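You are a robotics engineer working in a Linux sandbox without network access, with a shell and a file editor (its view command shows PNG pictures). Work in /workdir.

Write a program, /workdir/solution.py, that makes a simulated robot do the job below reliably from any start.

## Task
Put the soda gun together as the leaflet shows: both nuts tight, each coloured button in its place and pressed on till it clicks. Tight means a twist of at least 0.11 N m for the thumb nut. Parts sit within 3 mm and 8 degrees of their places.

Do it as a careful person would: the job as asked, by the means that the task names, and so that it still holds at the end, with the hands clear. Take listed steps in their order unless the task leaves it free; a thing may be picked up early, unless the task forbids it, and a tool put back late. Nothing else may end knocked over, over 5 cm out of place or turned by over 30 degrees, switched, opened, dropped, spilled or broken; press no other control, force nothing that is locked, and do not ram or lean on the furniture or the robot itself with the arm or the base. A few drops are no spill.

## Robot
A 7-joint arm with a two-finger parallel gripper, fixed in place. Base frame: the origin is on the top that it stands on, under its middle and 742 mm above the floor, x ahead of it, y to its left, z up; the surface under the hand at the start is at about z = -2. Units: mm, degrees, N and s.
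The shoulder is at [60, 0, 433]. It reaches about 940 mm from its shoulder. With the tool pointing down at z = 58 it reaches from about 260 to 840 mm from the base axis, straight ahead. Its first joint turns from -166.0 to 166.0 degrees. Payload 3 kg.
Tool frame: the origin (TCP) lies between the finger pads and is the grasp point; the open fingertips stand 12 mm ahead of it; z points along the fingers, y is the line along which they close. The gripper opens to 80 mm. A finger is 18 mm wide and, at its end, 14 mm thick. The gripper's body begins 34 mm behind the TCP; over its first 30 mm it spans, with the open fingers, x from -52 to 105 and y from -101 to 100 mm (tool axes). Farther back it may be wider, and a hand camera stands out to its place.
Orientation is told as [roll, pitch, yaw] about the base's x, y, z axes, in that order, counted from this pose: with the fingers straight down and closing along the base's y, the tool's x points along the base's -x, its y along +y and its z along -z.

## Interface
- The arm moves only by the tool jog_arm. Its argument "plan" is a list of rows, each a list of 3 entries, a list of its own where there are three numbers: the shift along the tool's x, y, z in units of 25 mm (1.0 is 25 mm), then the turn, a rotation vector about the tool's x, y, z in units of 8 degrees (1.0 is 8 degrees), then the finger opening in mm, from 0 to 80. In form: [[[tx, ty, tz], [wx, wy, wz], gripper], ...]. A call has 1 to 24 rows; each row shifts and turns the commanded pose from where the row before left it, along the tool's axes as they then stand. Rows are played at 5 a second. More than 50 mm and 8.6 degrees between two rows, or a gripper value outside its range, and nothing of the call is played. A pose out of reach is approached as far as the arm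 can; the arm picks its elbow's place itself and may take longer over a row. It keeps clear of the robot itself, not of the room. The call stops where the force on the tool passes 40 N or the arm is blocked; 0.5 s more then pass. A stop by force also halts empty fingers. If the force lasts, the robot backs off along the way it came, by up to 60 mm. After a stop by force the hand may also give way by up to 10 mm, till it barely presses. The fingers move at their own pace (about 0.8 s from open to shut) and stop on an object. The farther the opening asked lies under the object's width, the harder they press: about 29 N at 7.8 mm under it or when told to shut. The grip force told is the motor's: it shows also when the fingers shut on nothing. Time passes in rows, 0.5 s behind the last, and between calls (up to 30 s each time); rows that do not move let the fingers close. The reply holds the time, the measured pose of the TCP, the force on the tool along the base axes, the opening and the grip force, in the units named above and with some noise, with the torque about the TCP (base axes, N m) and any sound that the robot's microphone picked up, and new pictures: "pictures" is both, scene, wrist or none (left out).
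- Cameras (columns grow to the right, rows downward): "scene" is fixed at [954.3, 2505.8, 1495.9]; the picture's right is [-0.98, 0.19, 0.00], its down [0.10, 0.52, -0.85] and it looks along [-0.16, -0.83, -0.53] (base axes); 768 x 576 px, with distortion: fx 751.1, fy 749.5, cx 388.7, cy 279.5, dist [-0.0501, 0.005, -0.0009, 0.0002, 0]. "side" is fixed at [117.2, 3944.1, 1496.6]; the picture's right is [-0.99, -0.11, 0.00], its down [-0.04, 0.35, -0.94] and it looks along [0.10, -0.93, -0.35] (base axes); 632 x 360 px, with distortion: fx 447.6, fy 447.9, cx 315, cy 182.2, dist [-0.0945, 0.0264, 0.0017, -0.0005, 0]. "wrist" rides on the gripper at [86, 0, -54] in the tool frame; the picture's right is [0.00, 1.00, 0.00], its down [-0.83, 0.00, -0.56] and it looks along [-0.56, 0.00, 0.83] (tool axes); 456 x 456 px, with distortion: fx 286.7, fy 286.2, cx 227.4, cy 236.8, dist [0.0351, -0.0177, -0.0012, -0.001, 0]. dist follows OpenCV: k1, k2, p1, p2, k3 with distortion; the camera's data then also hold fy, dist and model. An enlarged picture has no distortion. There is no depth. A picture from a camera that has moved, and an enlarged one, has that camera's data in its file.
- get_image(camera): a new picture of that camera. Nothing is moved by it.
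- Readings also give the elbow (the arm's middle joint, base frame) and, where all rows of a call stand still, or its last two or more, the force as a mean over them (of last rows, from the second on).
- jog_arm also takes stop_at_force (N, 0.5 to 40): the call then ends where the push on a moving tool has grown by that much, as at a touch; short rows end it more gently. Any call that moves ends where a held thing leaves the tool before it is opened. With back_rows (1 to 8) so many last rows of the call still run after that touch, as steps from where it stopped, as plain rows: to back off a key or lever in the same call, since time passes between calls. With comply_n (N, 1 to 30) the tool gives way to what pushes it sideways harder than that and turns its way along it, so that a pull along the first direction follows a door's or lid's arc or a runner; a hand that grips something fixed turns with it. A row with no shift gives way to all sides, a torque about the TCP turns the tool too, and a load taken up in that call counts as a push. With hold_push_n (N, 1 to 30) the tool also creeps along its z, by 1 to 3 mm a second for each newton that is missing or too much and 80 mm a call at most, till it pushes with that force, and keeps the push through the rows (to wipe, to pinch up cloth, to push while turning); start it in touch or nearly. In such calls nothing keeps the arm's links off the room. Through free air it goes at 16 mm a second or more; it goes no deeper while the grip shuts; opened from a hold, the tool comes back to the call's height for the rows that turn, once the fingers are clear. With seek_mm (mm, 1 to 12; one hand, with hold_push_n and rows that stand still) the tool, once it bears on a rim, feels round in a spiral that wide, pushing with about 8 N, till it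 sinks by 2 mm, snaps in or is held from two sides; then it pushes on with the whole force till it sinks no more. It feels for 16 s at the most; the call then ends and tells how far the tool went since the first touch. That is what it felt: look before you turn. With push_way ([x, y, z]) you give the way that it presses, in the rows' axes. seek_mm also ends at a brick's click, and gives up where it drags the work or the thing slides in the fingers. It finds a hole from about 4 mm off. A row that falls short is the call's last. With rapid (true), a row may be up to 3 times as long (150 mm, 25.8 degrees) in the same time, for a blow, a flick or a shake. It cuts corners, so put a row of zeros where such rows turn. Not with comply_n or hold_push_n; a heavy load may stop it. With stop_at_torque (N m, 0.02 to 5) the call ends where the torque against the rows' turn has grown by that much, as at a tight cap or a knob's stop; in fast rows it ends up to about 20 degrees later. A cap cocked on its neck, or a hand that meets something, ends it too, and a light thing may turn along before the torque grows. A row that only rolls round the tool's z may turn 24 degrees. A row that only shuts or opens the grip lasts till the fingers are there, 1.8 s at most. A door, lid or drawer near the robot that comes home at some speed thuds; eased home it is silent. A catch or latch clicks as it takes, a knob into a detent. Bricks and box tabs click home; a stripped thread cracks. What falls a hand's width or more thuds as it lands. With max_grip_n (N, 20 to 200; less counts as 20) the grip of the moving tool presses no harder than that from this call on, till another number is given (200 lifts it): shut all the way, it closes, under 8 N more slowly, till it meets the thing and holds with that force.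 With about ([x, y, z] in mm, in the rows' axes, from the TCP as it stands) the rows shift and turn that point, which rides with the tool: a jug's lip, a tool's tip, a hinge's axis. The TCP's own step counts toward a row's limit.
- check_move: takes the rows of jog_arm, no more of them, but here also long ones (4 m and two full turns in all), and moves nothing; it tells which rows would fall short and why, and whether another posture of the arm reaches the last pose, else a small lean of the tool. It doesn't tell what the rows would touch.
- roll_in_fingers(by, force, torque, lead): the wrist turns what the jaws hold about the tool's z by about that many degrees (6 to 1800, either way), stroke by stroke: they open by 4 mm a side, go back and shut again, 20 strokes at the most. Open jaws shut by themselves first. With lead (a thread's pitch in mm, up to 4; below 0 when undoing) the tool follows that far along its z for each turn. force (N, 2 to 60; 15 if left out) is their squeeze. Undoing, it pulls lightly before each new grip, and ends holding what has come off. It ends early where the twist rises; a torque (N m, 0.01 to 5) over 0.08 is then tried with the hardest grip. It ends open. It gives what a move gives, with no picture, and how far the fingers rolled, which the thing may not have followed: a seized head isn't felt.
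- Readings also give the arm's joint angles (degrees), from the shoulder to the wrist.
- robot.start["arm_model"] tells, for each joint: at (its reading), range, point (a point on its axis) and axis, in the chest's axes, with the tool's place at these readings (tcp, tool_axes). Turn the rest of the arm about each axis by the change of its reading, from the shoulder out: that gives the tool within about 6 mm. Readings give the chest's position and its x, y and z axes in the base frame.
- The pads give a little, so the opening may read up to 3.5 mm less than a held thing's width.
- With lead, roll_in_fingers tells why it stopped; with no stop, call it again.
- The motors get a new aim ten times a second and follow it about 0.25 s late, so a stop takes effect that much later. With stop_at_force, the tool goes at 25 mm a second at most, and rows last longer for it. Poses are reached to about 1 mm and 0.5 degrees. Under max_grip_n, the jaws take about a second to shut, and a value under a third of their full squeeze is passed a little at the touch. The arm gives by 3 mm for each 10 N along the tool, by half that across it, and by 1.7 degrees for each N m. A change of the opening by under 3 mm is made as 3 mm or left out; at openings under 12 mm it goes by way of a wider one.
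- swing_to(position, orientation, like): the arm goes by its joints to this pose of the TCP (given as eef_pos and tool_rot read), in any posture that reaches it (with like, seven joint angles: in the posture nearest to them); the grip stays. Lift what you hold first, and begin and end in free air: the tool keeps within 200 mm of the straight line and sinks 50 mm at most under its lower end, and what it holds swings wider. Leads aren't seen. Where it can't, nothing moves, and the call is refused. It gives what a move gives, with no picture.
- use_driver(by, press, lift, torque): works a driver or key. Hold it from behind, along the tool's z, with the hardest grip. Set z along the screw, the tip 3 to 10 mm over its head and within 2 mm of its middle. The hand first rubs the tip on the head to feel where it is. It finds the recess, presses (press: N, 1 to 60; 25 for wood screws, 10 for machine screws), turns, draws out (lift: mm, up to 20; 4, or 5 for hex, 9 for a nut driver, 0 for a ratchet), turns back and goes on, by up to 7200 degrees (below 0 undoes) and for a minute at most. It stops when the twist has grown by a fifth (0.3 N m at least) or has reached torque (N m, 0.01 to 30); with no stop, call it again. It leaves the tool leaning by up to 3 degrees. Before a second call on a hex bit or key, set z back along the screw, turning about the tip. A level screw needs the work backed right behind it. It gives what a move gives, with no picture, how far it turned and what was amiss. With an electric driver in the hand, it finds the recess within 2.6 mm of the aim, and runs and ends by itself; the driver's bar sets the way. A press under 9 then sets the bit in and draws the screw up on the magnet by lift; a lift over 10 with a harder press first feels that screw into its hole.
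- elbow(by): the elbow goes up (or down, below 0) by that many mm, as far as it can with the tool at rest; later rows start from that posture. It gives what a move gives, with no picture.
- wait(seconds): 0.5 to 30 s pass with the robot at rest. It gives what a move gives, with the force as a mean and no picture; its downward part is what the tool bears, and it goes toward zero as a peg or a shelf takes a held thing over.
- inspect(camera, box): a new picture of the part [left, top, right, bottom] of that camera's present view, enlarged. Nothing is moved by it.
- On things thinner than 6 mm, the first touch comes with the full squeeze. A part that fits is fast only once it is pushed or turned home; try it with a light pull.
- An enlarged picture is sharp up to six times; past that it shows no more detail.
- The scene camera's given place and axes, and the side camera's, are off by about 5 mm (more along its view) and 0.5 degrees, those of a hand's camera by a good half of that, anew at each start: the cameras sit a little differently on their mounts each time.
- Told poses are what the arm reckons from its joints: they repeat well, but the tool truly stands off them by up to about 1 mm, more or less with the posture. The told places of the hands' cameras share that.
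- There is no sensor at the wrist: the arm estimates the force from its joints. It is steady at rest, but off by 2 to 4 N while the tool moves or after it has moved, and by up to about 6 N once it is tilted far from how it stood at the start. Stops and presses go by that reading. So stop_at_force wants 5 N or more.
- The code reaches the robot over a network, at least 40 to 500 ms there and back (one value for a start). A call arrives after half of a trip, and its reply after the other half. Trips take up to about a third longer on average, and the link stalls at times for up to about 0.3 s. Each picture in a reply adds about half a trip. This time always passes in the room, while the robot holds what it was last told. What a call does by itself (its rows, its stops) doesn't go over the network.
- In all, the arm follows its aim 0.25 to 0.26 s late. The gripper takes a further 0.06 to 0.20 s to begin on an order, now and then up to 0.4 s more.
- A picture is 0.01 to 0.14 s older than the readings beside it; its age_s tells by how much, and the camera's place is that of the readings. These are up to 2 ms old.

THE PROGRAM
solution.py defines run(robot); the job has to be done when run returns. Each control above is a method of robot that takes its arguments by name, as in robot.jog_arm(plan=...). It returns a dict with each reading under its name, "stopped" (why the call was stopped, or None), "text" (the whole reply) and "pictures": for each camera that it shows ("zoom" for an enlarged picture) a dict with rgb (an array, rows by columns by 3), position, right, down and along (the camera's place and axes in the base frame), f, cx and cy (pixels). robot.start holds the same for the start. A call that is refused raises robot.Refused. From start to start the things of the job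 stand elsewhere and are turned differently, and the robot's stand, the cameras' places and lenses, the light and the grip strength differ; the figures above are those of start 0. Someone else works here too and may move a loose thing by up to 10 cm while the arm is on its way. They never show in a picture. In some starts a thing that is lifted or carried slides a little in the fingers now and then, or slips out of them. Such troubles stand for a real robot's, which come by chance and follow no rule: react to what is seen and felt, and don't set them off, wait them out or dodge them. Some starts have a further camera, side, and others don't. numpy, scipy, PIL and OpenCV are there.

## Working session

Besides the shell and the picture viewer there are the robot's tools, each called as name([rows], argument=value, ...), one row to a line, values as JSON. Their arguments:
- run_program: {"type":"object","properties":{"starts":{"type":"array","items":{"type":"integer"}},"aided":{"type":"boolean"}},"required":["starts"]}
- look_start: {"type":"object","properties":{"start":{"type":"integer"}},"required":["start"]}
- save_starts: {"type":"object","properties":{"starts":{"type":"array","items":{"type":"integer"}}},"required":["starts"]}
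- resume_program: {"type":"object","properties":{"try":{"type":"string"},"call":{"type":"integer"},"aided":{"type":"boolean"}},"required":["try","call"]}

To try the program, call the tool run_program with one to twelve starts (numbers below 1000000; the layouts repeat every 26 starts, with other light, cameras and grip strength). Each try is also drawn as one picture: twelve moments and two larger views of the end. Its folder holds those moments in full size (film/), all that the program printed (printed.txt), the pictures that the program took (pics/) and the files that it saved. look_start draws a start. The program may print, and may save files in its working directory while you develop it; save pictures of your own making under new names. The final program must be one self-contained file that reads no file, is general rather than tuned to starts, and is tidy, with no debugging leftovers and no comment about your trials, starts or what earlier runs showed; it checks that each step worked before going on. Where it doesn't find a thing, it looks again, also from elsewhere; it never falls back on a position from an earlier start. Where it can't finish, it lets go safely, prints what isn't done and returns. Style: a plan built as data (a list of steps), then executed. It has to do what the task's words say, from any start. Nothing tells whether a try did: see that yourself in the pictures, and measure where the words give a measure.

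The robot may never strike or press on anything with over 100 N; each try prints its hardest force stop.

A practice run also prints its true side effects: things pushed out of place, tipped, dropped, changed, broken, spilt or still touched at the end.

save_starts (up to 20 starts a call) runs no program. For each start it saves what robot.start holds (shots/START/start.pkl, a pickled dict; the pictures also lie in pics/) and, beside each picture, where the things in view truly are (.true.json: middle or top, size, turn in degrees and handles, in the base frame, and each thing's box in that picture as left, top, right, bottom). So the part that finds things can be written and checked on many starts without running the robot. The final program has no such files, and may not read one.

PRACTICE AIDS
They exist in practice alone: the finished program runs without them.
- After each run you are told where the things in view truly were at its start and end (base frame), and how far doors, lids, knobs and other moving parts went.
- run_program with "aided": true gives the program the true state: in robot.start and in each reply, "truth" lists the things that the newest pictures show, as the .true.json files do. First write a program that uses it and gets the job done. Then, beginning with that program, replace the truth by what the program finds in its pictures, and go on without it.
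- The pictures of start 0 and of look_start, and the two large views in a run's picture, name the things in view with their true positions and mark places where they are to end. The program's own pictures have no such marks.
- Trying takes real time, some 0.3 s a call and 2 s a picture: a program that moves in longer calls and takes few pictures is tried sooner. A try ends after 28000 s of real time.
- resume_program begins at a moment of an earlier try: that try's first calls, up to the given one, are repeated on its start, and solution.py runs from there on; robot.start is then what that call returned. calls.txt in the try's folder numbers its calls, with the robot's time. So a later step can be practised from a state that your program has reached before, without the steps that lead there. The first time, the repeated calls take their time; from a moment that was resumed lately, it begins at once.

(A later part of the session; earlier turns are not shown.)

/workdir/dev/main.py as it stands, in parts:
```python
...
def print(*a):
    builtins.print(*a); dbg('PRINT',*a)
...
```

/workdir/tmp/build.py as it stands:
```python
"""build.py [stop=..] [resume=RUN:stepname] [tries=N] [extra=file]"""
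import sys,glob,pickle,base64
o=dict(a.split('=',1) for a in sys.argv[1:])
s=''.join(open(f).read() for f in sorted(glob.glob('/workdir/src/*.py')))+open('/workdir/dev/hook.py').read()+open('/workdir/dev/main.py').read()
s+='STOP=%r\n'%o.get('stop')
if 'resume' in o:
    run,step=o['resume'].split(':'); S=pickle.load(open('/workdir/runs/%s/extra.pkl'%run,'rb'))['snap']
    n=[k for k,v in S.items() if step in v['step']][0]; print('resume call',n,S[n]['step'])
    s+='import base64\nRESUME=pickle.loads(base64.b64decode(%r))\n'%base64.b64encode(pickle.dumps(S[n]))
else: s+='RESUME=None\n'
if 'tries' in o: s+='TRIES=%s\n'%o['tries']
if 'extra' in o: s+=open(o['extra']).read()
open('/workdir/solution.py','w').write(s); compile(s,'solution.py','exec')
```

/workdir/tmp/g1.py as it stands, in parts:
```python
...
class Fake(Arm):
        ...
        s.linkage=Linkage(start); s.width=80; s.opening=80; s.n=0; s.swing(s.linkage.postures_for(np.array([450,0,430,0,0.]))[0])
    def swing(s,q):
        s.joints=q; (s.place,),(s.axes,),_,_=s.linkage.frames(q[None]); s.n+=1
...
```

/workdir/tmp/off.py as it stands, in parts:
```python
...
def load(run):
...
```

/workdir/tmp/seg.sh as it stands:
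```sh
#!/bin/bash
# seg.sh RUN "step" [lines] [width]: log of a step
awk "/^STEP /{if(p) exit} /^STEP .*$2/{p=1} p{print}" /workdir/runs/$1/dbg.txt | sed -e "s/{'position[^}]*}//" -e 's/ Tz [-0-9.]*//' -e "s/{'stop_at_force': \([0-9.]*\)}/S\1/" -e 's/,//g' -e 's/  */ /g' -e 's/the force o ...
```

```bash
cd /workdir && python3 - <<'E'
import json,glob,collections
D=collections.defaultdict(set)
for f in glob.glob('shots/*/pics/*.true.json'):
    for t in json.load(open(f))['things']:
        D[t['name']].add(tuple(round(x,1) for x in t.get('size',[])))
for k,v in D.items(): print(k,len(v),sorted(v)[:3],sorted(v)[-2:])
E
sed -i 's/^    def swing(s,q):/    def can_follow(s,p): return True\n    def swing(s,q):/' tmp/g1.py; cat dev/hook.py | head -120; cat dev/main.py
```

```text
valve 1 [(13.0, 13.0, 36.0)] [(13.0, 13.0, 36.0)]
button plate 1 [(136.0, 52.0, 6.0)] [(136.0, 52.0, 6.0)]
thumb nut 1 [(19.0, 19.0, 19.0)] [(19.0, 19.0, 19.0)]
red button 1 [(16.0, 16.0, 13.0)] [(16.0, 16.0, 13.0)]
yellow button 1 [(16.0, 16.0, 13.0)] [(16.0, 16.0, 13.0)]
white button 1 [(16.0, 16.0, 13.0)] [(16.0, 16.0, 13.0)]
orange button 1 [(16.0, 16.0, 13.0)] [(16.0, 16.0, 13.0)]
green button 1 [(16.0, 16.0, 13.0)] [(16.0, 16.0, 13.0)]
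blue button 1 [(16.0, 16.0, 13.0)] [(16.0, 16.0, 13.0)]
leaflet 15 [(388.0, 178.0, 245.0), (389.0, 178.0, 245.0), (389.0, 179.0, 246.0)] [(451.0, 207.0, 285.0), (452.0, 207.0, 286.0)]
plate rest 5 [(93.0, 65.0, 15.0), (99.0, 69.0, 14.0), (100.0, 70.0, 13.0)] [(100.0, 70.0, 14.0), (103.0, 72.0, 13.0)]
valve stand 1 [(136.0, 90.0, 14.0)] [(136.0, 90.0, 14.0)]

import pickle, time, builtins
np.set_printoptions(precision=2, suppress=True, linewidth=200, legacy='1.25')
LOG=[]; TAG=['']; T0=time.time()
def dbg(*a):
    with open('dbg.txt','a') as f: builtins.print(*a,file=f)
class Spy:
    def __init__(s,robot):
        s.r=robot; s.start=robot.start; s.Refused=robot.Refused; s.last=robot.start; s.n=0; s.truth={}
        if 'wrist' not in (robot.start.get('pictures') or {}):
            s.start=dict(robot.start,pictures=robot.get_image(camera='wrist')['pictures'])
    def __getattr__(s,name):
        def call(**k):
            s.n+=1
            try: r=getattr(s.r,name)(**k)
            except s.Refused as e:
                dbg('   #%d'%s.n,'REFUSED',name,{a:b for a,b in k.items() if a!='plan'},e); raise
            if 'eef_pos' in r:
                s.last=r
                ex=[l[:330] for l in r['text'].split('\n') if l.split(':')[0] not in ('t','eef_pos','tool_rot','ft_force','torque','width','gripper_force','joint angles','elbow','chest position','chest axes','mean force',"joints allow a turn about the tool's z of")]
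                dbg('   #%d'%s.n,r['t'],name if name!='jog_arm' else 'jog%d g%g'%(len(k['plan']),k['plan'][-1][2]),{a:(np.round(b,1).tolist() if a!='like' else np.round(b).astype(int).tolist()) for a,b in k.items() if a not in('plan','orientation')} or '',r['eef_pos'],r['tool_rot'],'F',r['ft_force'],'Tz',r['torque'][2],'w',r['width'],r['gripper_force'],'q',[int(q) for q in r['joint angles']],*ex)
            elif name=='check_move': dbg('   #%d'%s.n,'check',r['text'][:200])
            for kind,v in (r.get('pictures') or {}).items():
                l=dict(v,rgb=cv2.imencode('.png',v['rgb'])[1],kind=kind,tag=TAG[0],p=np.array(s.last['eef_pos']),rot=s.last['tool_rot'],q=s.last['joint angles'],width=s.last['width'],truth=r.get('truth'),call=s.n)
                LOG.append(l); dbg('   #%d'%s.n,'pic',len(LOG)-1,TAG[0])
            return r
        return call
def save(**extra):
    pickle.dump(LOG,open('log.pkl','wb')); pickle.dump(extra,open('extra.pkl','wb'))
import traceback
STATE={}; SNAP={}
def print(*a):
    builtins.print(*a); dbg('PRINT',*a)
def P(p):
    g=STATE['f'].bench.gun
    return '%s%+d %s s%.2f'%(p.kind.name,p.stance,g.local(p.middle).round(1),p.score)
def pack(p): return dict(p.__dict__,kind=p.kind.name)
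def unpack(d): return Part(**dict(d,kind={k.name:k for k in KINDS}[d['kind']]))
def trace(cls,name,after=None):
    f=getattr(cls,name)
    def g(self,*a,**k):
        old=TAG[0]; TAG[0]=name
        dbg('>',name,*[P(x) if isinstance(x,Part) else '' for x in a])
        try: r=f(self,*a,**k)
        finally: TAG[0]=old
        if after: dbg('<',name,after(self,r))
        return r
    setattr(cls,name,g)
def H(s,r=None):
    h=s.pilot.held
    return 'held %s lean %.0f'%(h.middle.round(1),upright_tilt(h.axis)) if h else ''
trace(Scout,'sweep',lambda s,r:' | '.join(P(p) for p in sorted(r,key=lambda p:-p.score)[:24] if p.score>0.2))
trace(Scout,'map_furniture'); trace(Scout,'examine',lambda s,r:P(s.bench.loose[-1])+' %s'%s.bench.loose[-1].colour.round() if r else 'NOTHING')
trace(Handler,'pick',H); trace(Handler,'look_again',lambda s,r:P(r)); trace(Handler,'check_grip',H); trace(Handler,'feel_in'); trace(Handler,'set_down'); trace(Handler,'recover')
trace(Handler,'height_above',lambda s,r:'%.1f'%r); trace(Fitter,'height_on',lambda s,r:'%.1f s%.2f'%(r,STATE['best'].score))
if hasattr(Handler,'drag'): trace(Handler,'drag')
_refine=refine
def refine(part,shots,*a):
    r=_refine(part,shots,*a)
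    if TAG[0]=='examine' and r.score>0.3:
        dbg('  refine',len(shots),P(r),'d',r.middle-part.middle)
    if TAG[0] in('look_again','examine') and LOG: LOG[-1].setdefault('parts',[]).append((pack(part),pack(r)))
    return r
_cg=Handler.check_grip
def cg(s):
    p=s.pilot.held.moved(s.arm.place,s.arm.axes)
    try: _cg(s)
    finally: LOG[-1]['parts']=[(pack(p),pack(s.pilot.held.moved(s.arm.place,s.arm.axes)))]
Handler.check_grip=cg
_likeliest=likeliest
def likeliest(parts):
    r=STATE['best']=_likeliest(parts)
    if TAG[0]=='height_on': LOG[-1].setdefault('parts',[]).append((pack(r),pack(r)))
    return r
_carry=carry_out
def carry_out(step,f,sb):
    STATE['f']=f; n=f.arm.robot.n
    if f.bench:
        b=f.bench
        SNAP[n]=dict(step=step.name,mount=f.arm.mount,gun=(b.gun.origin,b.gun.yaw),fur=[s.__dict__ for s in b.furniture],low=[s.__dict__ for s in b.low_things],loose=[pack(p) for p in b.loose],fitted=[pack(p) for p in b.fitted])
    if RESUME and not STATE.get('on'):
        if step.name!=RESUME['step']: return True
        STATE['on']=1; R=RESUME; f.arm.mount=R['mount']; b=f.bench=Bench(Frame(*R['gun'])); b.furniture=[Solid(**s) for s in R['fur']]; b.low_things=[Solid(**s) for s in R['low']]
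        b.loose=[unpack(p) for p in R['loose']]; b.fitted=[unpack(p) for p in R['fitted']]
        f.pilot=Pilot(f.arm,b); f.scout=Scout(f.pilot); f.handler=Handler(f.pilot,f.scout)
    if STOP and STOP in step.name: return False
    dbg('STEP',step.name,'call',n,'real %.0f'%(time.time()-T0)); TAG[0]=step.name
    return _carry(step,f,sb)
_run=run
def run(robot):
    try: _run(Spy(robot))
    except Exception as e:
        dbg(traceback.format_exc()); print('CRASH',repr(e))
    f=STATE['f']; dbg('END real %.0f'%(time.time()-T0))
    save(snap=SNAP,**(dict(mount=f.arm.mount,gun=(f.bench.gun.origin,f.bench.gun.yaw)) if f.bench else {}))
```

```bash
cd /workdir && (timeout 500 python3 tmp/g1.py 0 2>&1 | cut -c1-400); python3 tmp/build.py tries=5 && echo built
```

```text
0 15 6s v(132,84)r660 t0 c0 o28 rm3.7 q0,0 | b(-430,-74)r236 t28 c6 o34 rm28.0 q-2,-2
3 15 19s v(132,-7)r245 t15 c2 o28 rm11.1 q-10,-126 | v(56,45)r273 t-15 c2 o28 rm6.2 q10,122 | v(68,-36)r311 t15 c4 o28 rm6.2 q-27,8 H
5 15 6s b(-290,-26)r222 t15 c6 o34 rm11.6 q-5,14 | b(-140,-79)r367 t0 c3 o34 rm3.2 q0,0
7 15 14s P(158,-130)r693 NOWAY n362 | t(-221,-45)r333 t-28 c5 o37 rm7.6 q2,140
9 15 6s b(-379,94)r200 t38 c8 o34 rm21.3 q-1,-1 | b(-227,-61)r418 t0 c6 o34 rm3.9 q0,0
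11 15 7s P(131,-181)r633 t0 c0 o70 rm2.1 q0,0 | t(-223,15)r230 t0 c0 o37 rm7.5 q-5,138 | b(-177,175)r223 t38 c8 o34 rm23.2 q3,3 | b(-308,29)r161 t45 c9 o34 rm14.5 q-3,-4 | b(-233,81)r185 t28 c6 o34 rm11.6 q4,4 | b(-136,-89)r365 t28 c6 o34 rm10.7 q0,15
13 15 12s b(-165,-82)r404 t38 c12 o23 rm6.5 q-1,57
15 15 6s vL(126,-14)r632 t-15 c10 o28 rm8.3 q-1,-1 | b(-395,51)r142 t45 c9 o34 rm14.5 q0,0 | b(-108,-74)r442 t38 c8 o34 rm11.0 q3,16
18 15 5s t(-265,114)r169 t45 c6 o37 rm22.2 q-1,-2 | b(-149,198)r256 t28 c6 o34 rm19.5 q2,2 | b(-246,-1)r264 t0 c0 o34 rm15.7 q0,-136
20 15 4s 
22 15 5s b(-275,135)r192 t45 c9 o34 rm13.1 q3,2 | b(-279,183)r167 t45 c9 o34 rm13.1 q0,0
24 15 7s P(122,-107)r448 t-15 c13 o70 rm5.2 q-13,11 | b(-235,-22)r681 t0 c0 o34 rm3.1 q0,0
built
```

run_program(starts=[158,169,182,200,202,197,193,189,185,195,206,203])

```text
start 158: the program ran to its end; ended at 1445 s after 821 calls; force stops 1, the hardest at 46 N; side effects: none; picture: runs/029_start158/film.png
truly, at the start (base frame, mm): valve middle [515.0, 198.0, 11.0], turned -128.0 degrees; valve middle [481.0, 71.0, 11.0], turned 111.0 degrees; valve middle [587.0, 75.0, 11.0], turned -179.0 degrees; valve middle [723.0, 432.0, 11.0], turned 48.0 degrees; button plate middle [627.0, 273.0, 10.0], turned -115.0 degrees; red button middle [498.0, 126.0, -1.0], turned 146.0 degrees; yellow button middle [442.0, -45.0, -1.0], turned 1.0 degrees; white button middle [482.0, 167.0, -1.0], turned -114.0 degrees; orange button middle [353.0, -63.0, -1.0], turned 6.0 degrees; leaflet middle [687.0, -11.0, 116.0], turned -133.0 degrees
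truly, at the end (base frame, mm): valve middle [421.0, 240.0, 63.0], turned -96.0 degrees; valve middle [403.0, 220.0, 63.0], turned -146.0 degrees; valve middle [404.0, 184.0, 63.0], turned -88.0 degrees; valve middle [385.0, 200.0, 63.0], turned -75.0 degrees; button plate middle [413.0, 212.0, 66.0], turned -132.0 degrees; thumb nut middle [450.0, 253.0, 78.0], turned 44.0 degrees; thumb nut middle [375.0, 170.0, 78.0], turned 131.0 degrees; red button middle [421.0, 240.0, 79.0], turned -18.0 degrees; yellow button middle [441.0, 223.0, 79.0], turned 134.0 degrees; white button middle [403.0, 220.0, 79.0], turned 117.0 degrees; orange button middle [423.0, 203.0, 79.0], turned 9.0 degrees; green button middle [385.0, 200.0, 79.0], turned 162.0 degrees; blue button middle [404.0, 184.0, 79.0], turned 36.0 degrees; leaflet middle [687.0, -11.0, 116.0], turned -133.0 degrees; plate rest middle [627.0, 273.0, 0.0], turned -115.0 degrees; valve stand middle [559.0, 390.0, 0.0], turned -132.0 degrees
put on thumb nut 2: stopped in row 6: the held thing left the tool; the commanded pose is now the measured one
put on the blue button: the held thing left the tool; the commanded pose is now the measured one
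put on the green button: no clear way was found
The soda gun is put together.

start 169: the program ran to its end; ended at 1446 s after 718 calls; force stops 0; side effects: none; picture: runs/029_start169/film.png
truly, at the start (base frame, mm): valve middle [846.0, 149.0, 16.0], turned -2.0 degrees; valve middle [800.0, 183.0, 16.0], turned 130.0 degrees; valve middle [860.0, 203.0, 16.0], turned -124.0 degrees; valve middle [540.0, 372.0, 16.0], turned -158.0 degrees; valve middle [747.0, 44.0, 16.0], turned -110.0 degrees; valve middle [644.0, 217.0, 16.0], turned 163.0 degrees; button plate middle [681.0, 121.0, 14.0], turned 164.0 degrees; thumb nut middle [576.0, 176.0, 8.0], turned 9.0 degrees; thumb nut middle [194.0, 420.0, 8.0], turned -169.0 degrees; red button middle [330.0, 140.0, 5.0], turned 122.0 degrees; yellow button middle [317.0, 263.0, 5.0], turned 32.0 degrees; white button middle [417.0, 191.0, 5.0], turned 150.0 degrees; orange button middle [388.0, 463.0, 5.0], turned 168.0 degrees; green button middle [192.0, 326.0, 5.0], turned 148.0 degrees; blue button middle [333.0, 303.0, 5.0], turned 157.0 degrees; leaflet middle [482.0, -78.0, 121.0], turned 172.0 degrees
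truly, at the end (base frame, mm): button plate middle [583.0, 274.0, 71.0], turned -179.0 degrees; thumb nut middle [526.0, 273.0, 84.0], turned -74.0 degrees; thumb nut middle [638.0, 273.0, 84.0], turned 163.0 degrees; red button middle [609.0, 287.0, 85.0], turned -112.0 degrees; yellow button middle [610.0, 261.0, 85.0], turned 66.0 degrees; white button middle [582.0, 286.0, 85.0], turned -25.0 degrees; orange button middle [583.0, 260.0, 85.0], turned -108.0 degrees; green button middle [555.0, 286.0, 85.0], turned -168.0 degrees; blue button middle [555.0, 260.0, 85.0], turned 26.0 degrees; plate rest middle [681.0, 121.0, 5.0], turned 164.0 degrees; leaflet middle [482.0, -78.0, 121.0], turned 172.0 degrees; valve stand middle [812.0, 284.0, 5.0], turned -180.0 degrees
The soda gun is put together.

start 182: the program ran to its end; ended at 1535 s after 720 calls; force stops 0; side effects: none; picture: runs/029_start182/film.png
truly, at the start (base frame, mm): valve middle [632.0, 416.0, 16.0], turned 126.0 degrees; valve middle [520.0, 474.0, 16.0], turned 172.0 degrees; valve middle [469.0, 642.0, 16.0], turned -37.0 degrees; valve middle [538.0, 188.0, 16.0], turned 121.0 degrees; valve middle [292.0, 264.0, 16.0], turned -176.0 degrees; valve middle [436.0, 318.0, 19.0], turned -65.0 degrees; button plate middle [694.0, 355.0, 14.0], turned -116.0 degrees; thumb nut middle [346.0, 393.0, 8.0], turned -31.0 degrees; thumb nut middle [371.0, 10.0, 8.0], turned -76.0 degrees; red button middle [619.0, 146.0, 5.0], turned 176.0 degrees; yellow button middle [230.0, 315.0, 5.0], turned -113.0 degrees; white button middle [352.0, 62.0, 5.0], turned -130.0 degrees; orange button middle [288.0, -63.0, 5.0], turned -7.0 degrees; green button middle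 [402.0, 365.0, 5.0], turned 43.0 degrees; blue button middle [546.0, 81.0, 5.0], turned -50.0 degrees; leaflet middle [772.0, 62.0, 141.0], turned -134.0 degrees
truly, at the end (base frame, mm): valve middle [510.0, 346.0, 68.0], turned 124.0 degrees; valve middle [475.0, 305.0, 68.0], turned -161.0 degrees; valve middle [529.0, 330.0, 68.0], turned -58.0 degrees; valve middle [513.0, 309.0, 68.0], turned 97.0 degrees; valve middle [492.0, 325.0, 68.0], turned 146.0 degrees; button plate middle [502.0, 317.0, 71.0], turned -129.0 degrees; thumb nut middle [537.0, 361.0, 84.0], turned -36.0 degrees; thumb nut middle [467.0, 274.0, 84.0], turned -115.0 degrees; red button middle [509.0, 346.0, 85.0], turned -135.0 degrees; yellow button middle [529.0, 330.0, 85.0], turned -17.0 degrees; white button middle [492.0, 325.0, 85.0], turned -134.0 degrees; orange button middle [513.0, 309.0, 85.0], turned 92.0 degrees; green button middle [475.0, 305.0, 85.0], turned 159.0 degrees; blue button middle [496.0, 288.0, 85.0], turned 146.0 degrees; leaflet middle [772.0, 62.0, 141.0], turned -134.0 degrees; plate rest middle [694.0, 355.0, 5.0], turned -116.0 degrees
The soda gun is put together.

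start 200: the program ran to its end; ended at 1841 s after 2973 calls; force stops 0; side effects: gun white is still touched; picture: runs/029_start200/film.png
truly, at the start (base frame, mm): valve middle [757.0, 337.0, 15.0], turned 113.0 degrees; valve middle [645.0, 500.0, 15.0], turned -175.0 degrees; valve middle [486.0, 324.0, 15.0], turned -29.0 degrees; valve middle [493.0, 447.0, 15.0], turned 151.0 degrees; valve middle [554.0, 420.0, 15.0], turned -84.0 degrees; valve middle [481.0, 232.0, 18.0], turned -104.0 degrees; button plate middle [642.0, 102.0, 13.0], turned -122.0 degrees; thumb nut middle [351.0, 241.0, 6.0], turned -78.0 degrees; thumb nut middle [224.0, 42.0, 6.0], turned 155.0 degrees; red button middle [470.0, -27.0, 3.0], turned 83.0 degrees; orange button middle [347.0, -242.0, 3.0], turned 31.0 degrees; blue button middle [504.0, -61.0, 3.0], turned 87.0 degrees; leaflet middle [760.0, -55.0, 122.0], turned -121.0 degrees
truly, at the end (base frame, mm): valve middle [495.0, 159.0, 67.0], turned 132.0 degrees; valve middle [513.0, 180.0, 67.0], turned -160.0 degrees; valve middle [475.0, 176.0, 67.0], turned -8.0 degrees; valve middle [477.0, 139.0, 67.0], turned 149.0 degrees; valve middle [494.0, 196.0, 67.0], turned -145.0 degrees; valve middle [458.0, 156.0, 67.0], turned 120.0 degrees; button plate middle [486.0, 168.0, 70.0], turned -131.0 degrees; thumb nut middle [449.0, 125.0, 82.0], turned -40.0 degrees; thumb nut middle [522.0, 210.0, 82.0], turned 147.0 degrees; white button middle [388.0, -23.0, 148.0], turned -153.0 degrees; green button middle [237.0, 185.0, 3.0], turned -117.0 degrees; plate rest middle [642.0, 102.0, 3.0], turned -122.0 degrees; leaflet middle [760.0, -55.0, 122.0], turned -121.0 degrees
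put on the white button: no clear way was found
put on the white button: the button is still in the hand
put on the white button: the button is still in the hand
put on the white button: the button is still in the hand
put on the white button: the button is still in the hand
Not done: put on the white button; press the white button home; put on the green button; press the green button home; take the hand away

start 202: the program ran to its end; ended at 1457 s after 720 calls; force stops 0; side effects: none; picture: runs/029_start202/film.png
truly, at the start (base frame, mm): valve middle [166.0, 692.0, 10.0], turned 70.0 degrees; valve middle [434.0, 663.0, 10.0], turned 98.0 degrees; valve middle [448.0, 713.0, 10.0], turned -48.0 degrees; valve middle [165.0, 389.0, 10.0], turned -174.0 degrees; valve middle [198.0, 670.0, 10.0], turned -180.0 degrees; valve middle [403.0, 704.0, 10.0], turned -71.0 degrees; button plate middle [454.0, 529.0, 9.0], turned -65.0 degrees; thumb nut middle [141.0, 436.0, 1.0], turned -81.0 degrees; yellow button middle [187.0, 246.0, -2.0], turned 70.0 degrees; white button middle [418.0, 424.0, -2.0], turned 38.0 degrees; orange button middle [227.0, 244.0, -2.0], turned 63.0 degrees; green button middle [470.0, 286.0, -2.0], turned 160.0 degrees; blue button middle [377.0, 358.0, -2.0], turned -70.0 degrees
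truly, at the end (base frame, mm): 
The soda gun is put together.

start 197: the program ran to its end; ended at 1435 s after 753 calls; force stops 0; side effects: none; picture: runs/029_start197/film.png
truly, at the start (base frame, mm): valve middle [586.0, 469.0, 8.0], turned 142.0 degrees; valve middle [766.0, 435.0, 8.0], turned 42.0 degrees; valve middle [805.0, 301.0, 8.0], turned -116.0 degrees; valve middle [527.0, 66.0, 8.0], turned -70.0 degrees; valve middle [517.0, 322.0, 11.0], turned 27.0 degrees; valve middle [615.0, 303.0, -3.0], turned -46.0 degrees; button plate middle [694.0, 239.0, 7.0], turned -130.0 degrees; thumb nut middle [501.0, 16.0, 0.0], turned 103.0 degrees; thumb nut middle [631.0, 108.0, 0.0], turned 64.0 degrees; red button middle [371.0, 262.0, -3.0], turned -176.0 degrees; white button middle [316.0, 196.0, -3.0], turned -126.0 degrees; orange button middle [541.0, 125.0, -3.0], turned 53.0 degrees; green button middle [393.0, 311.0, -3.0], turned -67.0 degrees; blue button middle [201.0, -20.0, -3.0], turned -128.0 degrees
truly, at the end (base frame, mm): valve middle [544.0, 235.0, 60.0], turned 102.0 degrees; valve middle [507.0, 234.0, 60.0], turned -165.0 degrees; valve middle [526.0, 215.0, 60.0], turned 114.0 degrees; valve middle [507.0, 196.0, 60.0], turned -84.0 degrees; valve middle [526.0, 253.0, 60.0], turned 32.0 degrees; valve middle [488.0, 214.0, 60.0], turned -44.0 degrees; button plate middle [516.0, 225.0, 63.0], turned -134.0 degrees; thumb nut middle [477.0, 185.0, 76.0], turned 117.0 degrees; thumb nut middle [555.0, 265.0, 76.0], turned 89.0 degrees; red button middle [526.0, 253.0, 77.0], turned 177.0 degrees; yellow button middle [544.0, 235.0, 77.0], turned -136.0 degrees; white button middle [507.0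, 234.0, 77.0], turned 54.0 degrees; orange button middle [526.0, 215.0, 77.0], turned 94.0 degrees; green button middle [488.0, 214.0, 77.0], turned 23.0 degrees; blue button middle [507.0, 196.0, 77.0], turned -110.0 degrees; leaflet middle [788.0, 25.0, 126.0], turned -129.0 degrees
The soda gun is put together.

start 193: the program ran to its end; ended at 1569 s after 803 calls; force stops 0; side effects: none; picture: runs/029_start193/film.png
truly, at the start (base frame, mm): valve middle [779.0, 345.0, 17.0], turned 65.0 degrees; valve middle [730.0, 353.0, 17.0], turned -172.0 degrees; valve middle [514.0, 2.0, 17.0], turned -28.0 degrees; valve middle [392.0, 288.0, 17.0], turned 167.0 degrees; valve middle [655.0, 261.0, 17.0], turned 74.0 degrees; valve middle [442.0, 289.0, 17.0], turned -25.0 degrees; button plate middle [679.0, 133.0, 17.0], turned -133.0 degrees; thumb nut middle [499.0, 48.0, 9.0], turned -60.0 degrees; thumb nut middle [289.0, 22.0, 9.0], turned -98.0 degrees; red button middle [425.0, 9.0, 6.0], turned 141.0 degrees; yellow button middle [208.0, 167.0, 6.0], turned -111.0 degrees; white button middle [219.0, -29.0, 6.0], turned 23.0 degrees; orange button middle [305.0, -111.0, 6.0], turned -15.0 degrees; green button middle [319.0, -154.0, 6.0], turned 172.0 degrees; blue button middle [235.0, 61.0, 6.0], turned -31.0 degrees; leaflet middle [603.0, -158.0, 134.0], turned -135.0 degrees
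truly, at the end (base frame, mm): 
put on thumb nut 2: the thumb nut is no longer where it was
The soda gun is put together.

start 189: the program ran to its end; ended at 1413 s after 783 calls; force stops 0; side effects: none; picture: runs/029_start189/film.png
truly, at the start (base frame, mm): 
truly, at the end (base frame, mm): valve middle [507.0, 223.0, 61.0], turned 126.0 degrees; valve middle [487.0, 239.0, 61.0], turned -125.0 degrees; valve middle [470.0, 218.0, 61.0], turned 47.0 degrees; valve middle [504.0, 260.0, 61.0], turned 76.0 degrees; valve middle [524.0, 243.0, 61.0], turned 93.0 degrees; button plate middle [497.0, 231.0, 64.0], turned -129.0 degrees; thumb nut middle [461.0, 187.0, 77.0], turned 35.0 degrees; thumb nut middle [532.0, 274.0, 77.0], turned 179.0 degrees; red button middle [504.0, 260.0, 78.0], turned 84.0 degrees; yellow button middle [524.0, 243.0, 78.0], turned -145.0 degrees; white button middle [487.0, 239.0, 78.0], turned 11.0 degrees; orange button middle [507.0, 223.0, 78.0], turned -9.0 degrees; green button middle [470.0, 218.0, 78.0], turned 115.0 degrees; blue button middle [490.0, 202.0, 78.0], turned 120.0 degrees; leaflet middle [762.0, 54.0, 116.0], turned -121.0 degrees; plate rest middle [695.0, 269.0, -2.0], turned -115.0 degrees
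put on the button plate: the button plate had to be drawn clear first
put on the button plate: the button plate had to be drawn clear first
put on thumb nut 1: the fingers missed the thumb nut
The soda gun is put together.

start 185: the program ran to its end; ended at 1578 s after 757 calls; force stops 1, the hardest at 56 N; side effects: none; picture: runs/029_start185/film.png
truly, at the start (base frame, mm): valve middle [304.0, 123.0, 20.0], turned 88.0 degrees; valve middle [399.0, 287.0, 17.0], turned 96.0 degrees; valve middle [229.0, 178.0, 17.0], turned -87.0 degrees; valve middle [413.0, 327.0, 17.0], turned -105.0 degrees; valve middle [294.0, 206.0, 20.0], turned -53.0 degrees; valve middle [82.0, 344.0, 17.0], turned 131.0 degrees; button plate middle [213.0, 304.0, 17.0], turned 5.0 degrees; thumb nut middle [560.0, 84.0, 9.0], turned -109.0 degrees; thumb nut middle [335.0, 312.0, 9.0], turned -146.0 degrees; red button middle [734.0, 187.0, 6.0], turned -148.0 degrees; yellow button middle [574.0, 341.0, 6.0], turned -79.0 degrees; white button middle [375.0, 43.0, 6.0], turned -171.0 degrees; orange button middle [729.0, 310.0, 6.0], turned -121.0 degrees; green button middle [479.0, 310.0, 6.0], turned -85.0 degrees; blue button middle [388.0, 1.0, 6.0], turned -110.0 degrees; leaflet middle [366.0, 507.0, 139.0], turned 2.0 degrees
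truly, at the end (base frame, mm): button plate middle [361.0, 168.0, 72.0], turned -1.0 degrees; thumb nut middle [417.0, 167.0, 85.0], turned -104.0 degrees; thumb nut middle [305.0, 169.0, 85.0], turned -124.0 degrees; red button middle [335.0, 156.0, 86.0], turned 9.0 degrees; yellow button middle [335.0, 182.0, 86.0], turned -91.0 degrees; white button middle [361.0, 155.0, 86.0], turned -168.0 degrees; orange button middle [362.0, 181.0, 86.0], turned -118.0 degrees; green button middle [388.0, 154.0, 86.0], turned -174.0 degrees; blue button middle [389.0, 180.0, 86.0], turned 149.0 degrees; plate rest middle [213.0, 304.0, 6.0], turned 5.0 degrees; valve stand middle [131.0, 163.0, 6.0], turned -1.0 degrees; leaflet middle [366.0, 507.0, 139.0], turned 2.0 degrees
The soda gun is put together.

start 195: the program ran to its end; ended at 1187 s after 845 calls; force stops 0; side effects: none; picture: runs/029_start195/film.png
truly, at the start (base frame, mm): valve middle [846.0, 149.0, 16.0], turned -2.0 degrees; valve middle [800.0, 183.0, 16.0], turned 130.0 degrees; valve middle [860.0, 203.0, 16.0], turned -124.0 degrees; valve middle [540.0, 372.0, 16.0], turned -158.0 degrees; valve middle [747.0, 44.0, 16.0], turned -110.0 degrees; valve middle [644.0, 217.0, 16.0], turned 163.0 degrees; button plate middle [681.0, 121.0, 14.0], turned 164.0 degrees; thumb nut middle [576.0, 176.0, 8.0], turned 9.0 degrees; thumb nut middle [194.0, 420.0, 8.0], turned -169.0 degrees; red button middle [330.0, 140.0, 5.0], turned 122.0 degrees; white button middle [417.0, 191.0, 5.0], turned 150.0 degrees; orange button middle [388.0, 463.0, 5.0], turned 168.0 degrees; green button middle [192.0, 326.0, 5.0], turned 148.0 degrees; blue button middle [333.0, 303.0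, 5.0], turned 157.0 degrees; leaflet middle [482.0, -78.0, 121.0], turned 172.0 degrees
truly, at the end (base frame, mm): valve middle [582.0, 260.0, 68.0], turned 7.0 degrees; valve middle [609.0, 260.0, 68.0], turned 152.0 degrees; valve middle [555.0, 260.0, 68.0], turned 83.0 degrees; valve middle [582.0, 286.0, 68.0], turned 104.0 degrees; valve middle [609.0, 286.0, 68.0], turned -107.0 degrees; valve middle [555.0, 286.0, 68.0], turned 180.0 degrees; button plate middle [680.0, 121.0, 14.0], turned 164.0 degrees; thumb nut middle [576.0, 176.0, 8.0], turned 9.0 degrees; thumb nut middle [194.0, 420.0, 8.0], turned -169.0 degrees; red button middle [330.0, 140.0, 5.0], turned 122.0 degrees; white button middle [417.0, 191.0, 5.0], turned 150.0 degrees; orange button middle [388.0, 463.0, 5.0], turned 168.0 degrees; green button middle [192.0, 326.0, 5.0], turned 148.0 degrees; blue button middle [333.0, 303.0, 5.0], turned 157.0 degrees; plate rest middle [681.0, 121.0, 5.0], turned 164.0 degrees; valve stand middle [812.0, 284.0, 5.0], turned -180.0 degrees
put on the button plate: stopped in row 5: the held thing left the tool; the commanded pose is now the measured one
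put on the button plate: the button plate was not found
put on the button plate: the button plate was not found
put on the button plate: the button plate was not found
put on the button plate: the button plate was not found
Not done: put on the button plate; put on thumb nut 1; run down thumb nut 1; tighten thumb nut 1; put on thumb nut 2; run down thumb nut 2; tighten thumb nut 2; put on the yellow button; press the yellow button home; put on the orange button; press the orange button home; put on the blue button; press the blue button home; put on the red button; press the red button home; put on the white button; press the white button home; put on the green button; press the green button home; take the hand away

start 206: the program ran to its end; ended at 1366 s after 746 calls; force stops 0; side effects: none; picture: runs/029_start206/film.png
truly, at the start (base frame, mm): valve middle [139.0, 332.0, 17.0], turned -44.0 degrees; valve middle [378.0, 199.0, 20.0], turned 76.0 degrees; valve middle [538.0, 452.0, 17.0], turned 101.0 degrees; valve middle [412.0, 70.0, 17.0], turned -13.0 degrees; valve middle [199.0, 315.0, 17.0], turned -54.0 degrees; valve middle [525.0, 201.0, 20.0], turned 71.0 degrees; button plate middle [325.0, 362.0, 15.0], turned 22.0 degrees; thumb nut middle [495.0, 320.0, 8.0], turned -133.0 degrees; thumb nut middle [833.0, 289.0, 8.0], turned -63.0 degrees; yellow button middle [792.0, 111.0, 5.0], turned -70.0 degrees; white button middle [732.0, 197.0, 5.0], turned -59.0 degrees; orange button middle [662.0, 179.0, 5.0], turned 120.0 degrees; green button middle [538.0, 354.0, 5.0], turned 133.0 degrees; blue button middle [505.0, 88.0, 5.0], turned 5.0 degrees
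truly, at the end (base frame, mm): 
put on the green button: no clear way was found
The soda gun is put together.

start 203: the program ran to its end; ended at 1432 s after 740 calls; force stops 0; side effects: none; picture: runs/029_start203/film.png
truly, at the start (base frame, mm): valve middle [865.0, 77.0, 10.0], turned -86.0 degrees; valve middle [564.0, 347.0, 10.0], turned 63.0 degrees; valve middle [723.0, 166.0, 10.0], turned 168.0 degrees; valve middle [567.0, 313.0, -2.0], turned -174.0 degrees; valve middle [623.0, 43.0, 10.0], turned 144.0 degrees; valve middle [672.0, 346.0, 10.0], turned 41.0 degrees; button plate middle [727.0, 81.0, 9.0], turned 156.0 degrees; thumb nut middle [481.0, 396.0, 2.0], turned 34.0 degrees; red button middle [523.0, 121.0, -1.0], turned 97.0 degrees; white button middle [568.0, 55.0, -1.0], turned 5.0 degrees; orange button middle [482.0, 317.0, -1.0], turned -71.0 degrees; blue button middle [487.0, 45.0, -1.0], turned 159.0 degrees; leaflet middle [649.0, -146.0, 125.0], turned 175.0 degrees; plate rest middle [727.0, 81.0, -1.0], turned 156.0 degrees
truly, at the end (base frame, mm): valve middle [589.0, 185.0, 62.0], turned -90.0 degrees; valve middle [589.0, 211.0, 62.0], turned 46.0 degrees; valve middle [615.0, 211.0, 62.0], turned -69.0 degrees; valve middle [561.0, 210.0, 62.0], turned -43.0 degrees; valve middle [562.0, 184.0, 62.0], turned 147.0 degrees; valve middle [616.0, 185.0, 62.0], turned 46.0 degrees; button plate middle [589.0, 198.0, 65.0], turned -179.0 degrees; thumb nut middle [533.0, 196.0, 78.0], turned 110.0 degrees; thumb nut middle [645.0, 199.0, 78.0], turned 19.0 degrees; red button middle [615.0, 211.0, 79.0], turned -43.0 degrees; yellow button middle [616.0, 185.0, 79.0], turned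 42.0 degrees; white button middle [589.0, 211.0, 79.0], turned -179.0 degrees; orange button middle [589.0, 185.0, 79.0], turned -74.0 degrees; green button middle [561.0, 210.0, 79.0], turned -72.0 degrees; blue button middle [562.0, 184.0, 79.0], turned -110.0 degrees; plate rest middle [727.0, 81.0, -1.0], turned 156.0 degrees
put in valve 5: the valve is no longer where it was
The soda gun is put together.
```

```bash
cd /workdir && tmp/seg.sh 029_start200 "put on the white" 60 260
```

```text
STEP put on the white button call 660 real 1281
> pick button+1 [-246.7 -0.7 -63.3] s0.71
 #661 1314.2 jog2 g80 [492.9 196.5 152.4] [-0.4 0.1 176.2] F [0.9 -0.3 -1.5] w 79.8 0.1 q [22 20 1 141 0 17 -151]
 #662 1317.2 swing_to [531.8 113.3 156.1] [2.9 18.1 -176.0] F [1.4 -1.0 0.4] w 79.8 0.1 q [22 23 -17 140 -68 -3 -106]
 #663 1319.6 swing_to [388.4 -23.6 157.5] [-0.2 -0.1 -170.1] F [0.6 -0.9 -2.2] w 79.8 0.1 q [27 27 -41 139 -135 -25 -61]
 #664 1321.6 swing_to [323.7 -18.3 67.0] [0.2 -0.1 -169.8] F [0.9 -0.2 -0.9] w 79.8 0.1 q [-17 31 0 148 -134 0 -73]
 #665 check every row is in reach
> look_again button+1 [-246.7 -0.7 -63.3] s0.71
 #667 pic 120 look_again
< look_again button+1 [-246.3 -0.8 -63.3] s0.75
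 #668 1324.9 jog2 g34 [323.9 -18.3 67.1] [0.1 -0.1 -169.8] F [0.9 -0.1 -1.0] w 33.8 0.1 q [-17 31 0 148 -134 0 -72]
 #669 1327.6 jog2 g34 S12 [324.5 -17.9 15.1] [0.1 -0.1 -169.8] F [2.3 -0.4 0.5] w 33.8 0.1 q [-24 42 6 142 -139 6 -70]
 #670 1328.8 jog3 g34 S12 [324.0 -18.5 11.8] [0.1 -0.1 -169.8] F [1.8 -0.2 -1.0] w 33.8 0.1 q [-24 43 6 142 -139 6 -70]
 #671 1330.3 jog2 g0 [324.0 -18.5 11.9] [0.1 -0.1 -170.3] F [2.4 -0.5 -1.0] w 14.8 45.3 q [-24 43 6 142 -139 7 -69]
 #672 1332.1 jog6 g0 [323.6 -18.1 67.1] [0.1 -0.1 -170.3] F [1.4 -1.3 -0.9] w 14.8 45.2 q [-17 31 0 148 -134 0 -73]
< pick held [0.2 0. 8.3] lean -0
 #673 1333.7 swing_to [323.8 -17.7 116.6] [0.2 -0.5 -170.2] F [0.4 -0.6 -3.6] w 14.8 44.8 q [4 23 -21 152 -128 -10 -76]
 #674 REFUSED swing_to it found no way there; nothing moved
 #675 REFUSED swing_to it found no way there; nothing moved
 #676 REFUSED swing_to it found no way there; nothing moved
 #677 REFUSED swing_to it found no way there; nothing moved
PRINT put on the white button: no clear way was found
> recover
 #678 1335.3 jog2 g0 [323.6 -18.1 116.8] [0.1 -0.4 -170.2] F [0.6 -0.1 -2.9] w 14.8 45.0 q [4 23 -21 152 -128 -10 -76]
> check_grip
 #680 pic 121 check_grip
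< check_grip held [-0. 0. 8.4] lean -0
> set_down
 #681 1338.7 swing_to [389.2 -22.3 156.5] [0.1 -0.3 -170.3] F [0.6 -0.4 -0.8] w 14.8 45.0 q [31 29 -45 140 -131 -27 -65]
 #682 REFUSED swing_to it found no way there; nothing moved
 #683 REFUSED swing_to it found no way there; nothing moved
 #684 REFUSED swing_to it found no way there; nothing moved
 #685 REFUSED swing_to it found no way there; nothing moved
 #686 REFUSED swing_to it found no way there; nothing moved
 #687 REFUSED swing_to it found no way there; nothing moved
 #688 REFUSED swing_to it found no way there; nothing moved
 #689 REFUSED swing_to it found no way there; nothing moved
 #690 REFUSED swing_to it found no way there; nothing moved
 #691 REFUSED swing_to it found no way there; nothing moved
 #692 REFUSED swing_to it found no way there; nothing moved
 #693 REFUSED swing_to it found no way there; nothing moved
 #694 REFUSED swing_to it found no way there; nothing moved
 #695 REFUSED swing_to it found no way there; nothing moved
 #696 REFUSED swing_to it found no way there; nothing moved
 #697 REFUSED swing_to it found no way there; nothing moved
 #698 REFUSED swing_to it found no way there; nothing moved
 #699 REFUSED swing_to it found no way there; nothing moved
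 #700 REFUSED swing_to it found no way there; nothing moved
 #701 REFUSED swing_to it found no way there; nothing moved
 #702 REFUSED swing_to it found no way there; nothing moved
 #703 REFUSED swing_to it found no way there; nothing moved
 #704 REFUSED swing_to it found no way there; nothing moved
 #705 REFUSED swing_to it found no way there; nothing moved
 #706 REFUSED swing_to it found no way there; nothing moved
 #707 REFUSED swing_to it found no way there; nothing moved
 #708 REFUSED swing_to it found no way there; nothing moved
 #709 REFUSED swing_to it found no way there; nothing moved
 #710 REFUSED swing_to it found no way there; nothing moved
 #711 REFUSED swing_to it found no way there; nothing moved
 #712 REFUSED swing_to it found no way there; nothing moved
```

```bash
cd /workdir && tmp/seg.sh 029_start195 "put on the button plate" 50 260
```

```text
STEP put on the button plate call 354 real 647
> pick button plate+1 [ 97.8 -152.4 -54.3] s0.82
 #355 492.3 jog2 g80 [556.6 284.7 139.0] [-0.3 15.1 -44.8] F [-0.7 1.6 -0.4] w 79.7 0.0 q [26 34 1 116 23 36 52]
 #356 494.5 swing_to [680.3 122.0 79.2] [0.1 0.0 -15.9] F [-1.0 1.1 0.7] w 79.7 0.1 q [11 47 0 104 0 28 26]
 #357 check every row is in reach
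> look_again button plate+1 [ 97.8 -152.4 -54.3] s0.82
 #359 pic 86 look_again
< look_again button plate+1 [ 97.8 -152.4 -54.3] s0.84
 #360 497.7 jog2 g70 [681.1 120.7 79.1] [0.1 0.0 -15.9] F [-1.3 0.9 0.4] w 69.8 0.0 q [11 47 0 103 0 28 26]
 #361 500.4 jog2 g70 S12 [680.7 121.0 28.0] [0.1 0.0 -15.9] F [-1.0 -0.6 -0.2] w 69.8 0.1 q [11 54 0 99 0 25 26]
 #362 501.6 jog3 g70 S12 [680.9 121.1 24.0] [0.1 0.0 -15.9] F [-0.4 -0.9 -0.4] w 69.8 0.1 q [11 55 0 99 0 25 26]
 #363 503.4 jog2 g0 [681.0 121.1 24.1] [0.1 0.0 -15.9] F [-1.2 -1.1 0.4] w 51.5 42.3 q [11 55 0 99 0 25 26]
 #364 504.9 jog6 g0 [681.2 120.9 60.8] [0.2 -0.1 -15.9] F [-0.1 0.1 -1.7] w 0.0 32.8 q [11 50 0 102 0 26 26] stopped in row 5: the held thing left the tool; the commanded pose is now the measured one
PRINT put on the button plate: stopped in row 5: the held thing left the tool; the commanded pose is now the measured one
> recover
 #365 505.9 jog2 g0 [680.7 121.0 60.6] [0.2 -0.1 -15.9] F [0.5 0.1 -1.9] w 0.0 32.9 q [11 50 0 102 0 26 26]
 #366 507.2 jog3 g0 [681.3 121.0 79.8] [0.2 -0.1 -15.9] F [0.2 1.3 0.2] w 0.0 32.5 q [11 47 0 104 0 28 26]
> sweep 
 #367 508.8 jog2 g80 [680.9 121.0 79.3] [0.2 -0.1 -15.9] F [0.2 1.4 0.0] w 80.0 0.1 q [11 47 0 104 0 28 26]
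 #368 510.6 swing_to [569.9 185.1 269.0] [0.2 -0.1 -30.0] F [0.1 0.2 1.0] w 80.0 0.2 q [20 12 0 128 0 38 49]
 #370 pic 87 sweep
 #371 516.9 swing_to [771.2 30.7 268.9] [0.2 0.1 134.8] F [0.1 0.2 -0.2] w 80.0 0.2 q [1 38 1 86 -1 55 -131]
 #373 pic 88 sweep
< sweep 
> sweep 
 #374 523.1 swing_to [581.9 -77.5 448.7] [0.3 0.5 127.7] F [-0.5 1.3 0.5] w 80.0 0.1 q [-6 -4 -1 120 0 63 -135]
 #375 525.1 swing_to [347.0 -100.9 459.0] [0.1 0.0 120.1] F [-0.4 1.0 -0.8] w 80.0 0.0 q [-17 -46 -1 155 -1 71 -138]
 #377 pic 89 sweep
 #378 528.1 swing_to [447.9 -38.3 318.6] [0.1 0.1 89.9] F [-0.2 1.7 -0.3] w 80.0 0.0 q [-5 -17 0 155 0 41 -95]
 #380 pic 90 sweep
 #381 532.3 swing_to [554.4 90.7 268.9] [-0.1 -0.2 14.9] F [-0.7 1.5 0.6] w 80.0 0.1 q [9 7 1 136 0 36 -4]
 #383 pic 91 sweep
 #384 535.6 swing_to [758.1 87.0 268.2] [0.0 0.0 14.9] F [-0.4 0.4 0.8] w 80.0 0.0 q [6 37 0 88 0 53 -7]
 #386 pic 92 sweep
 #387 538.2 swing_to [717.7 248.8 268.2] [-0.1 0.0 15.0] F [-2.0 1.0 0.6] w 80.0 0.1 q [20 37 0 89 0 53 6]
 #389 pic 93 sweep
 #390 541.6 swing_to [566.6 367.2 268.9] [0.1 -0.2 -30.1] F [0.4 0.4 0.0] w 80.0 0.0 q [36 24 0 110 0 45 65]
 #392 pic 94 sweep
 #393 544.8 swing_to [323.7 334.6 268.5] [0.0 0.0 -15.1] F [0.4 0.4 -0.1] w 80.0 0.0 q [44 -3 7 151 0 32 66]
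 #395 pic 95 sweep
 #396 548.1 swing_to [195.3 280.1 296.6] [0.1 20.0 44.9] F [-0.4 2.3 -0.5] w 80.0 0.1 q [56 -17 4 157 8 60 11]
 #398 pic 96 sweep
 #399 551.1 swing_to [105.6 417.2 268.1] [-0.1 0.1 30.1] F [0.4 0.9 -0.6] w 80.0 0.0 q [82 -4 1 152 0 32 53]
 #401 pic 97 sweep
 #402 553.8 swing_to [323.6 449.1 268.5] [-0.1 0.1 15.3] F [-0.3 1.5 -0.2] w 80.0 0.1 q [59 9 0 132 0 37 44]
 #404 pic 98 sweep
 #405 556.8 swing_to [553.2 450.4 268.5] [-0.1 0.2 15.0] F [-1.4 1.5 -0.7] w 80.0 0.0 q [42 31 0 99 0 49 27]
 #407 pic 99 sweep
 #408 559.2 swing_to [656.9 378.6 268.6] [0.0 0.1 15.0] F [-1.6 2.4 0.0] w 80.0 0.1 q [32 37 0 87 0 54 17]
 #410 pic 100 sweep
```

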